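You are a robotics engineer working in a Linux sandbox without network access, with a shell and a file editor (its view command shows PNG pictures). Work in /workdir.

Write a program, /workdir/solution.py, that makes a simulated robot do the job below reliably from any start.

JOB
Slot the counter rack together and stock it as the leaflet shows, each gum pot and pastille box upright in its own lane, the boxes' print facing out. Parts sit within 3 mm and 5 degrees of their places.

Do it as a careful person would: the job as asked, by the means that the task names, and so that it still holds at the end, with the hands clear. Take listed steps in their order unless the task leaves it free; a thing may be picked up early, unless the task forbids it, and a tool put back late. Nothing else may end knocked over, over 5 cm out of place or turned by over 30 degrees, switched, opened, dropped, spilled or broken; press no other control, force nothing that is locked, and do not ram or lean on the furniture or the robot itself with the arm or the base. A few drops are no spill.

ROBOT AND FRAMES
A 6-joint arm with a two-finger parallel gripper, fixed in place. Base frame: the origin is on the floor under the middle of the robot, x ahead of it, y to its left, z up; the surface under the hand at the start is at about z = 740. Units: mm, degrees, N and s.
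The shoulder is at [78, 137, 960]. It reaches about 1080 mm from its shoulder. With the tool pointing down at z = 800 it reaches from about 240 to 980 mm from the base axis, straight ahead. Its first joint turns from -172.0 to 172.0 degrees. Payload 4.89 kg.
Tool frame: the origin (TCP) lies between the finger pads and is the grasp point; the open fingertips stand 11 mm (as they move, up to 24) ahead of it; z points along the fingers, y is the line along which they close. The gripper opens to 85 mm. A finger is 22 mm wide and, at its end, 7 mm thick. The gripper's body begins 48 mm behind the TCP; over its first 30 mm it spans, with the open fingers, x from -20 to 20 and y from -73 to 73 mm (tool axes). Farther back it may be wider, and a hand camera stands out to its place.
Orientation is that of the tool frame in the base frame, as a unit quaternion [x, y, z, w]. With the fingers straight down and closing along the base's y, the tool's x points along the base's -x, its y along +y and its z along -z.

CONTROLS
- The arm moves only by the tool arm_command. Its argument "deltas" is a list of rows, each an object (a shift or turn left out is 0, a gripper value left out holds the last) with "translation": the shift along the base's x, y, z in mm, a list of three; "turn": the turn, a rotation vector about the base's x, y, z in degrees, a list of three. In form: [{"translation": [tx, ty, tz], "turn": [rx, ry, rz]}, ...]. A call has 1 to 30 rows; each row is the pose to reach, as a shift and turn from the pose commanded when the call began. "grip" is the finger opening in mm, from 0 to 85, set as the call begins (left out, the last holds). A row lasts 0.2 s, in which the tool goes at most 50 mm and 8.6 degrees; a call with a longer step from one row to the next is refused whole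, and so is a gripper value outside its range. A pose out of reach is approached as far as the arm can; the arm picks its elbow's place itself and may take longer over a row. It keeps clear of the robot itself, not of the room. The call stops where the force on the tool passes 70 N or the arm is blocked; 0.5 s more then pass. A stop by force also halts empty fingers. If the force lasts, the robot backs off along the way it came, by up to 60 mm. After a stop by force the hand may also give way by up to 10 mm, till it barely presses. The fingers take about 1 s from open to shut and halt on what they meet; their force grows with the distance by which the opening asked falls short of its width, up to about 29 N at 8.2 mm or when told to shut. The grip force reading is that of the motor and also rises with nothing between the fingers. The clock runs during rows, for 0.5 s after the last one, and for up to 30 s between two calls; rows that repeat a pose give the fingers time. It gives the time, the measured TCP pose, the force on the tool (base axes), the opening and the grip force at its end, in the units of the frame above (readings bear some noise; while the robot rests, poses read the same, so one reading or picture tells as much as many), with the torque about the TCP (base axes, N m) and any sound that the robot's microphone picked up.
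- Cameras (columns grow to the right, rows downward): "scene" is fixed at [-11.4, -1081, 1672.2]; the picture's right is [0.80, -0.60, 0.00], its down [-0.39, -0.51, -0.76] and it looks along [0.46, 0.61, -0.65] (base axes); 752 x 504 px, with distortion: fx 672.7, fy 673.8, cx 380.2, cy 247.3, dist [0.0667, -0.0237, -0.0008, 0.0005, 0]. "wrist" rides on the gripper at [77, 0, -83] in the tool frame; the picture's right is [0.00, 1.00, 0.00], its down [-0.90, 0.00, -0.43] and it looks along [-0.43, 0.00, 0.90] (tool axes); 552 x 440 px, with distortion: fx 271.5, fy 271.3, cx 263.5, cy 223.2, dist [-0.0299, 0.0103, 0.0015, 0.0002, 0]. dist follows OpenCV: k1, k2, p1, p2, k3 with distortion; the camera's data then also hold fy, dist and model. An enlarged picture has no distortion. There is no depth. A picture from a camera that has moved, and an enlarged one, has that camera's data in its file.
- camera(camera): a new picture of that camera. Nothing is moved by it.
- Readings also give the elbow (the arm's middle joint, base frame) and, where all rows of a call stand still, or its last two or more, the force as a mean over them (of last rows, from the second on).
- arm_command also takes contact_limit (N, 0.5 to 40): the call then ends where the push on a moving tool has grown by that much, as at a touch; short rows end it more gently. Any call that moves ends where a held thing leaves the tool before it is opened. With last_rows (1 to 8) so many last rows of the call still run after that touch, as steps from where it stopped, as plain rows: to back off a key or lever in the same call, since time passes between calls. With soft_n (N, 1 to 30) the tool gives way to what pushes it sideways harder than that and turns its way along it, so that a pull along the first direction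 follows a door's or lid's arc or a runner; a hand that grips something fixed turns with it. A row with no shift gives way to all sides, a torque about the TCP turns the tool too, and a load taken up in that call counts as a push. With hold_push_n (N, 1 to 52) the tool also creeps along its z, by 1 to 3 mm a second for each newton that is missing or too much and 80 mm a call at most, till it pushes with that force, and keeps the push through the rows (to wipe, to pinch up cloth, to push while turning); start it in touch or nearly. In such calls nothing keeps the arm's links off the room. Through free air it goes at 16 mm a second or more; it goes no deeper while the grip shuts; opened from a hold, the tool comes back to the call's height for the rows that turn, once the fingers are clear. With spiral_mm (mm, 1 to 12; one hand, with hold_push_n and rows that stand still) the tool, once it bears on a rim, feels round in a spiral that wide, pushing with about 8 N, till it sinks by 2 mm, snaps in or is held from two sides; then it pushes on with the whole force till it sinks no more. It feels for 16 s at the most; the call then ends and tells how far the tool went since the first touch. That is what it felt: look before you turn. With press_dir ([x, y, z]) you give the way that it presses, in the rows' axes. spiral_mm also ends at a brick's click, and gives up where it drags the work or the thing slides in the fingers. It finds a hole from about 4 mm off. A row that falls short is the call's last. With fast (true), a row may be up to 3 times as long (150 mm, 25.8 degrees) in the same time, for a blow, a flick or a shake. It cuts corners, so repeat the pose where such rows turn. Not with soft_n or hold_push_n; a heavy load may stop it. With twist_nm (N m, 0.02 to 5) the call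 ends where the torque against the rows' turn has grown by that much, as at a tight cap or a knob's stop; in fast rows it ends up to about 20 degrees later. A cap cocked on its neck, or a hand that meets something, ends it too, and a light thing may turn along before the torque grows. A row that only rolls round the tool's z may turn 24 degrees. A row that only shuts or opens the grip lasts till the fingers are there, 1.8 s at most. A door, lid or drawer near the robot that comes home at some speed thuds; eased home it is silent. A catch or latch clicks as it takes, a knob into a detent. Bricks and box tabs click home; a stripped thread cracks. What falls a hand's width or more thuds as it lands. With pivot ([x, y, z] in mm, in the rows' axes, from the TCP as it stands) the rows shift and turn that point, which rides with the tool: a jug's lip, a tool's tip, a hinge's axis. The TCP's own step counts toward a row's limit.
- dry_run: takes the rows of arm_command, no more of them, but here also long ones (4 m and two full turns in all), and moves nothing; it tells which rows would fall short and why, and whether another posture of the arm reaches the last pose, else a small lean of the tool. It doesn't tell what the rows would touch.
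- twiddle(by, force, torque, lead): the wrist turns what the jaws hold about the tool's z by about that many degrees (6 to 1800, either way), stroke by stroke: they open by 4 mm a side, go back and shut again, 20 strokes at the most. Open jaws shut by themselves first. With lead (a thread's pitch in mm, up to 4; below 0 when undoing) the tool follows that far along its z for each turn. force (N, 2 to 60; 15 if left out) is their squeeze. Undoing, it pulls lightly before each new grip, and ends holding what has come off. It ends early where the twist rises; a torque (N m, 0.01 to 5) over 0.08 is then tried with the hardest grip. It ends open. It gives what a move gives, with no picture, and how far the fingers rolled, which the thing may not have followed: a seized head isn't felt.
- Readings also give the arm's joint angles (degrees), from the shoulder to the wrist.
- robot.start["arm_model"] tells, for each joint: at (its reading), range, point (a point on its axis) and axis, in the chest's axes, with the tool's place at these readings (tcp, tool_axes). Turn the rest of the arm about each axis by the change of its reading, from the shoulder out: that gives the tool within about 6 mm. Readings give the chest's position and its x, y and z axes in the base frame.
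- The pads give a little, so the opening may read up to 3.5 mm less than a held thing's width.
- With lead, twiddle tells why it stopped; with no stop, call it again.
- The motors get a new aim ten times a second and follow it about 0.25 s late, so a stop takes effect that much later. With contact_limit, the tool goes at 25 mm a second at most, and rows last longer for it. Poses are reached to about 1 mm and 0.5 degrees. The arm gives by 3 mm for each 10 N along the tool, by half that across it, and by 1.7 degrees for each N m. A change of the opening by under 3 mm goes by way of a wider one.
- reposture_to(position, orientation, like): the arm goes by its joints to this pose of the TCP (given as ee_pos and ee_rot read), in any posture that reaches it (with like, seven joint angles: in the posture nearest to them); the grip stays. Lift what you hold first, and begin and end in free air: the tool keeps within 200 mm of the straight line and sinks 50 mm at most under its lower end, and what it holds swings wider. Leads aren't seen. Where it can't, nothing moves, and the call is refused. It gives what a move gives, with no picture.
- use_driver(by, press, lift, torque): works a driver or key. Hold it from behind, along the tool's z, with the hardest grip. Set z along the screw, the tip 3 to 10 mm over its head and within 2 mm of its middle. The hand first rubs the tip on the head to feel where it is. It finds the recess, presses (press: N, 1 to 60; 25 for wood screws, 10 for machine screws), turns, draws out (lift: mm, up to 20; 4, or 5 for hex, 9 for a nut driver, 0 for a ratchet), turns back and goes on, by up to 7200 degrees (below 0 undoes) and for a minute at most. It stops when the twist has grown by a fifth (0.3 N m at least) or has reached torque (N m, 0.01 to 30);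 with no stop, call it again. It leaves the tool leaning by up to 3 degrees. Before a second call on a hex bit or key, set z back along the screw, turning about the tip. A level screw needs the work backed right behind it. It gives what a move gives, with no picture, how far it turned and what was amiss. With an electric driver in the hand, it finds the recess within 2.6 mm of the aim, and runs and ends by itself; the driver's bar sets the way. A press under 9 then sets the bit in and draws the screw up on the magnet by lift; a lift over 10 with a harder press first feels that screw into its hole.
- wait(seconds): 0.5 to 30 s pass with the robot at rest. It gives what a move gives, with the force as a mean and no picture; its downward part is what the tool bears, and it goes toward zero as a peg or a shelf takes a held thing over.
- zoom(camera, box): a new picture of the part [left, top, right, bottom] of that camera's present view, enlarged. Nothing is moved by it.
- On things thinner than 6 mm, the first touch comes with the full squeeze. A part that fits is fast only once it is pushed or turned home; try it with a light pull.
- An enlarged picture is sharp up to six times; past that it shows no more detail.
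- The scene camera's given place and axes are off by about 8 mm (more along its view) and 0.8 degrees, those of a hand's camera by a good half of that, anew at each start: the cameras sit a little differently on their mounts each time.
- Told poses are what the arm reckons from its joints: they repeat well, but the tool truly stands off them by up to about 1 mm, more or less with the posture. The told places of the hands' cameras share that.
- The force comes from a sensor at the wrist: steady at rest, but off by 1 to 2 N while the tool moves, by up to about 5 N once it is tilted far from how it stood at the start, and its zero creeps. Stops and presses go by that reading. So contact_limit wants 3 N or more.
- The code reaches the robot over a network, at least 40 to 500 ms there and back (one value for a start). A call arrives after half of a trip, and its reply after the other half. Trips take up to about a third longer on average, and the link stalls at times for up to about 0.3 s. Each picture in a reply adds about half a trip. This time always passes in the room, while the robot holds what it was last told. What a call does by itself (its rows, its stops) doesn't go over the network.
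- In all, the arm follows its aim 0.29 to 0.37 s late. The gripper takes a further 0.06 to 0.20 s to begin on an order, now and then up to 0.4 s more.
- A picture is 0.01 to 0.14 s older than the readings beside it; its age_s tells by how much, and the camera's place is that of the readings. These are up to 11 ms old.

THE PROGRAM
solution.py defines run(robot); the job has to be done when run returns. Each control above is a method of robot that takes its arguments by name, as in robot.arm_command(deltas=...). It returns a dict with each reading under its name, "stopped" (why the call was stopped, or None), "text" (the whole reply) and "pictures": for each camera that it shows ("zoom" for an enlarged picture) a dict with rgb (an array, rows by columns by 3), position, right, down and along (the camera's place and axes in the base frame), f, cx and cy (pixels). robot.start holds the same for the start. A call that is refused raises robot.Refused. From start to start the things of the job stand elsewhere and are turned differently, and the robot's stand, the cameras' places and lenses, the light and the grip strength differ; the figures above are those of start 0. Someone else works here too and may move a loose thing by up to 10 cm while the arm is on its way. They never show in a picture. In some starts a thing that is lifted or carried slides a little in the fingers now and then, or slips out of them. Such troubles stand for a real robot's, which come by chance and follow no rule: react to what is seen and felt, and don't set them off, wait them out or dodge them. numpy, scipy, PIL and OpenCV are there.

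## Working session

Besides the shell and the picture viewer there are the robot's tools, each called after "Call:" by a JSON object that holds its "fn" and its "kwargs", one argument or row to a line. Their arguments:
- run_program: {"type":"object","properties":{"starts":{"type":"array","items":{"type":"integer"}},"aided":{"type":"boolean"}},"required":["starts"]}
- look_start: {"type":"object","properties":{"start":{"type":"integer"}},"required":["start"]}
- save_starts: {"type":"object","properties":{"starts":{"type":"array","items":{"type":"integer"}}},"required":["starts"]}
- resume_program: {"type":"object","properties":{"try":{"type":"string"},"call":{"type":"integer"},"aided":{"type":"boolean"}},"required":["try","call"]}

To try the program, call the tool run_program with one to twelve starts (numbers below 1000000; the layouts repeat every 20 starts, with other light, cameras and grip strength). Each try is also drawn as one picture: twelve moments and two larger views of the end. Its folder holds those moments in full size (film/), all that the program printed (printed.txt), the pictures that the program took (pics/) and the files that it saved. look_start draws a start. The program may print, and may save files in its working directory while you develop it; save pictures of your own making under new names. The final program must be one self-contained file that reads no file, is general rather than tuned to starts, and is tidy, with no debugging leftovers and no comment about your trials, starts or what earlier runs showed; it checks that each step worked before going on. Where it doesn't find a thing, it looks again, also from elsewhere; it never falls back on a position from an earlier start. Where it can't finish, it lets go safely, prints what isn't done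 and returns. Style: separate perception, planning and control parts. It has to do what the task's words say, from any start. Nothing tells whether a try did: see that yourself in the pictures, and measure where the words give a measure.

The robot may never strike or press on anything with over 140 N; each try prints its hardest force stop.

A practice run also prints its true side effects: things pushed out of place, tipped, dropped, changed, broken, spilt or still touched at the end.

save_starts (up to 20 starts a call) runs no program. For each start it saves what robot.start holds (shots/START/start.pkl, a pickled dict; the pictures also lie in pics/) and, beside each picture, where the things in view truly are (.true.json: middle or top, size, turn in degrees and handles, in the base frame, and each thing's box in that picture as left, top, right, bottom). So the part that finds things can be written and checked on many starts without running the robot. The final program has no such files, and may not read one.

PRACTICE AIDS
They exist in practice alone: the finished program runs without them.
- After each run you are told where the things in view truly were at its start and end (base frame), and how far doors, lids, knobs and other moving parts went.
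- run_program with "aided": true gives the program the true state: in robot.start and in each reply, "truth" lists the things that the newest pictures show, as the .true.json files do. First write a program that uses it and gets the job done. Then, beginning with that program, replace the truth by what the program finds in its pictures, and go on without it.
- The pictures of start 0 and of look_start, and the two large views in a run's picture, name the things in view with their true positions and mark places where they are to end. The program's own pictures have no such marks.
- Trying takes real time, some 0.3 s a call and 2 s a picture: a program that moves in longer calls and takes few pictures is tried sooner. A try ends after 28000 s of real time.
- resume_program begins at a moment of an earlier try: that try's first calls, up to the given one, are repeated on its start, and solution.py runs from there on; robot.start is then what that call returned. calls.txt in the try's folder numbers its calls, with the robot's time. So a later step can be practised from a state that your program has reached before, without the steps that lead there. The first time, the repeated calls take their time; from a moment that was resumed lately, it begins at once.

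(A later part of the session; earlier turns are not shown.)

View /workdir/pics/m.png

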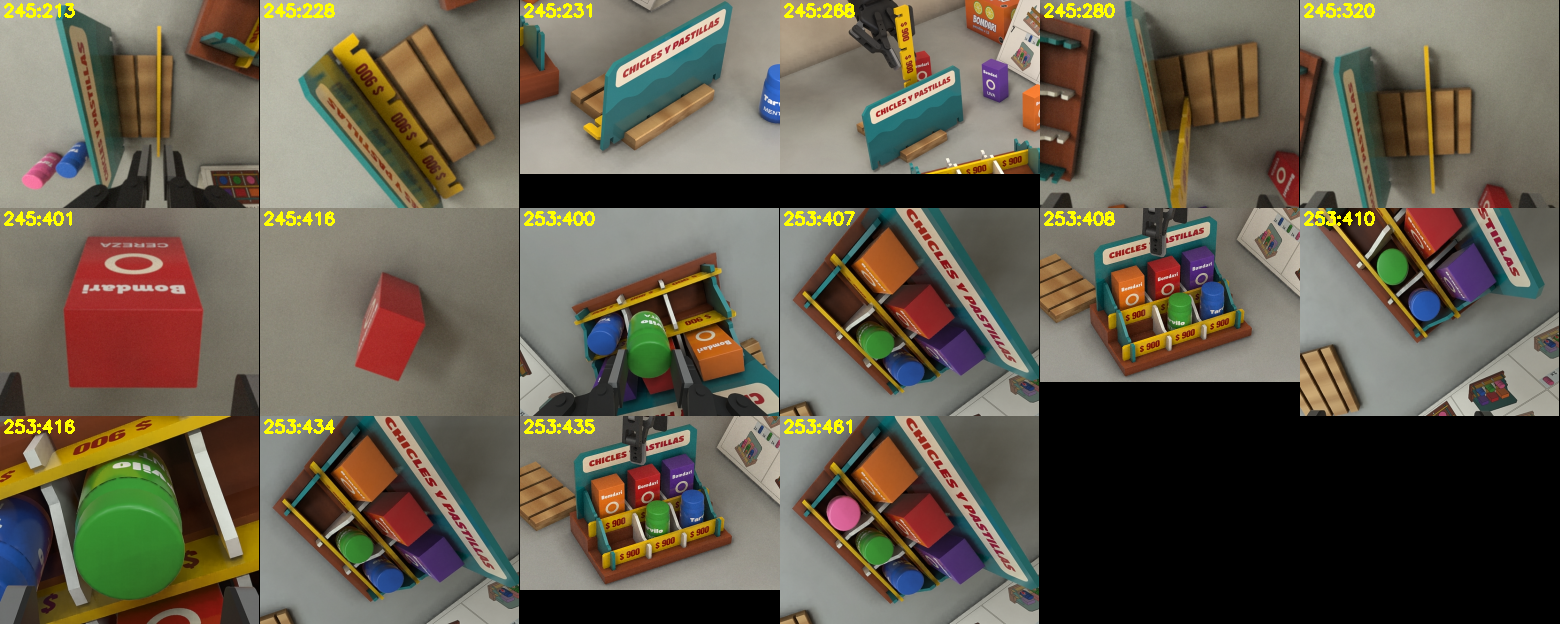

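```bash
cd /workdir && cmp solution.py runs/046_start255/solution.py && cmp solution.py runs/045_start236/solution.py && echo same; grep -n -E "^(import|from) " solution.py; grep -n -i -E "truth|pickle|open\(|np\.load|imread|start [0-9]|run [0-9]|TODO" solution.py; grep -n "print(" solution.py; head -20 solution.py
```

```text
same
6:from contextlib import nullcontext, suppress
7:from dataclasses import dataclass, field
8:from itertools import chain, islice, product
10:import cv2
11:import numpy as np
12:from scipy.ndimage import gaussian_filter1d
13:from scipy.optimize import least_squares
14:from scipy.spatial import ConvexHull, cKDTree
15:from scipy.spatial.transform import Rotation
2187:        print(f"Stopped: {trouble}.")
2191:    print("Not done: " + ", ".join(left) if left else "The rack is built and stocked.")
"""Slots the counter rack together and stocks it as its leaflet shows.

Units are mm, degrees and N. Poses are 4 x 4 matrices in the robot's base frame.
The parts of this file: geometry, product, perception, planning, control, job.
"""
from contextlib import nullcontext, suppress
from dataclasses import dataclass, field
from itertools import chain, islice, product

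import cv2
import numpy as np
from scipy.ndimage import gaussian_filter1d
from scipy.optimize import least_squares
from scipy.spatial import ConvexHull, cKDTree
from scipy.spatial.transform import Rotation


# ================================================================ geometry

def shift(x=0.0, y=0.0, z=0.0):
```

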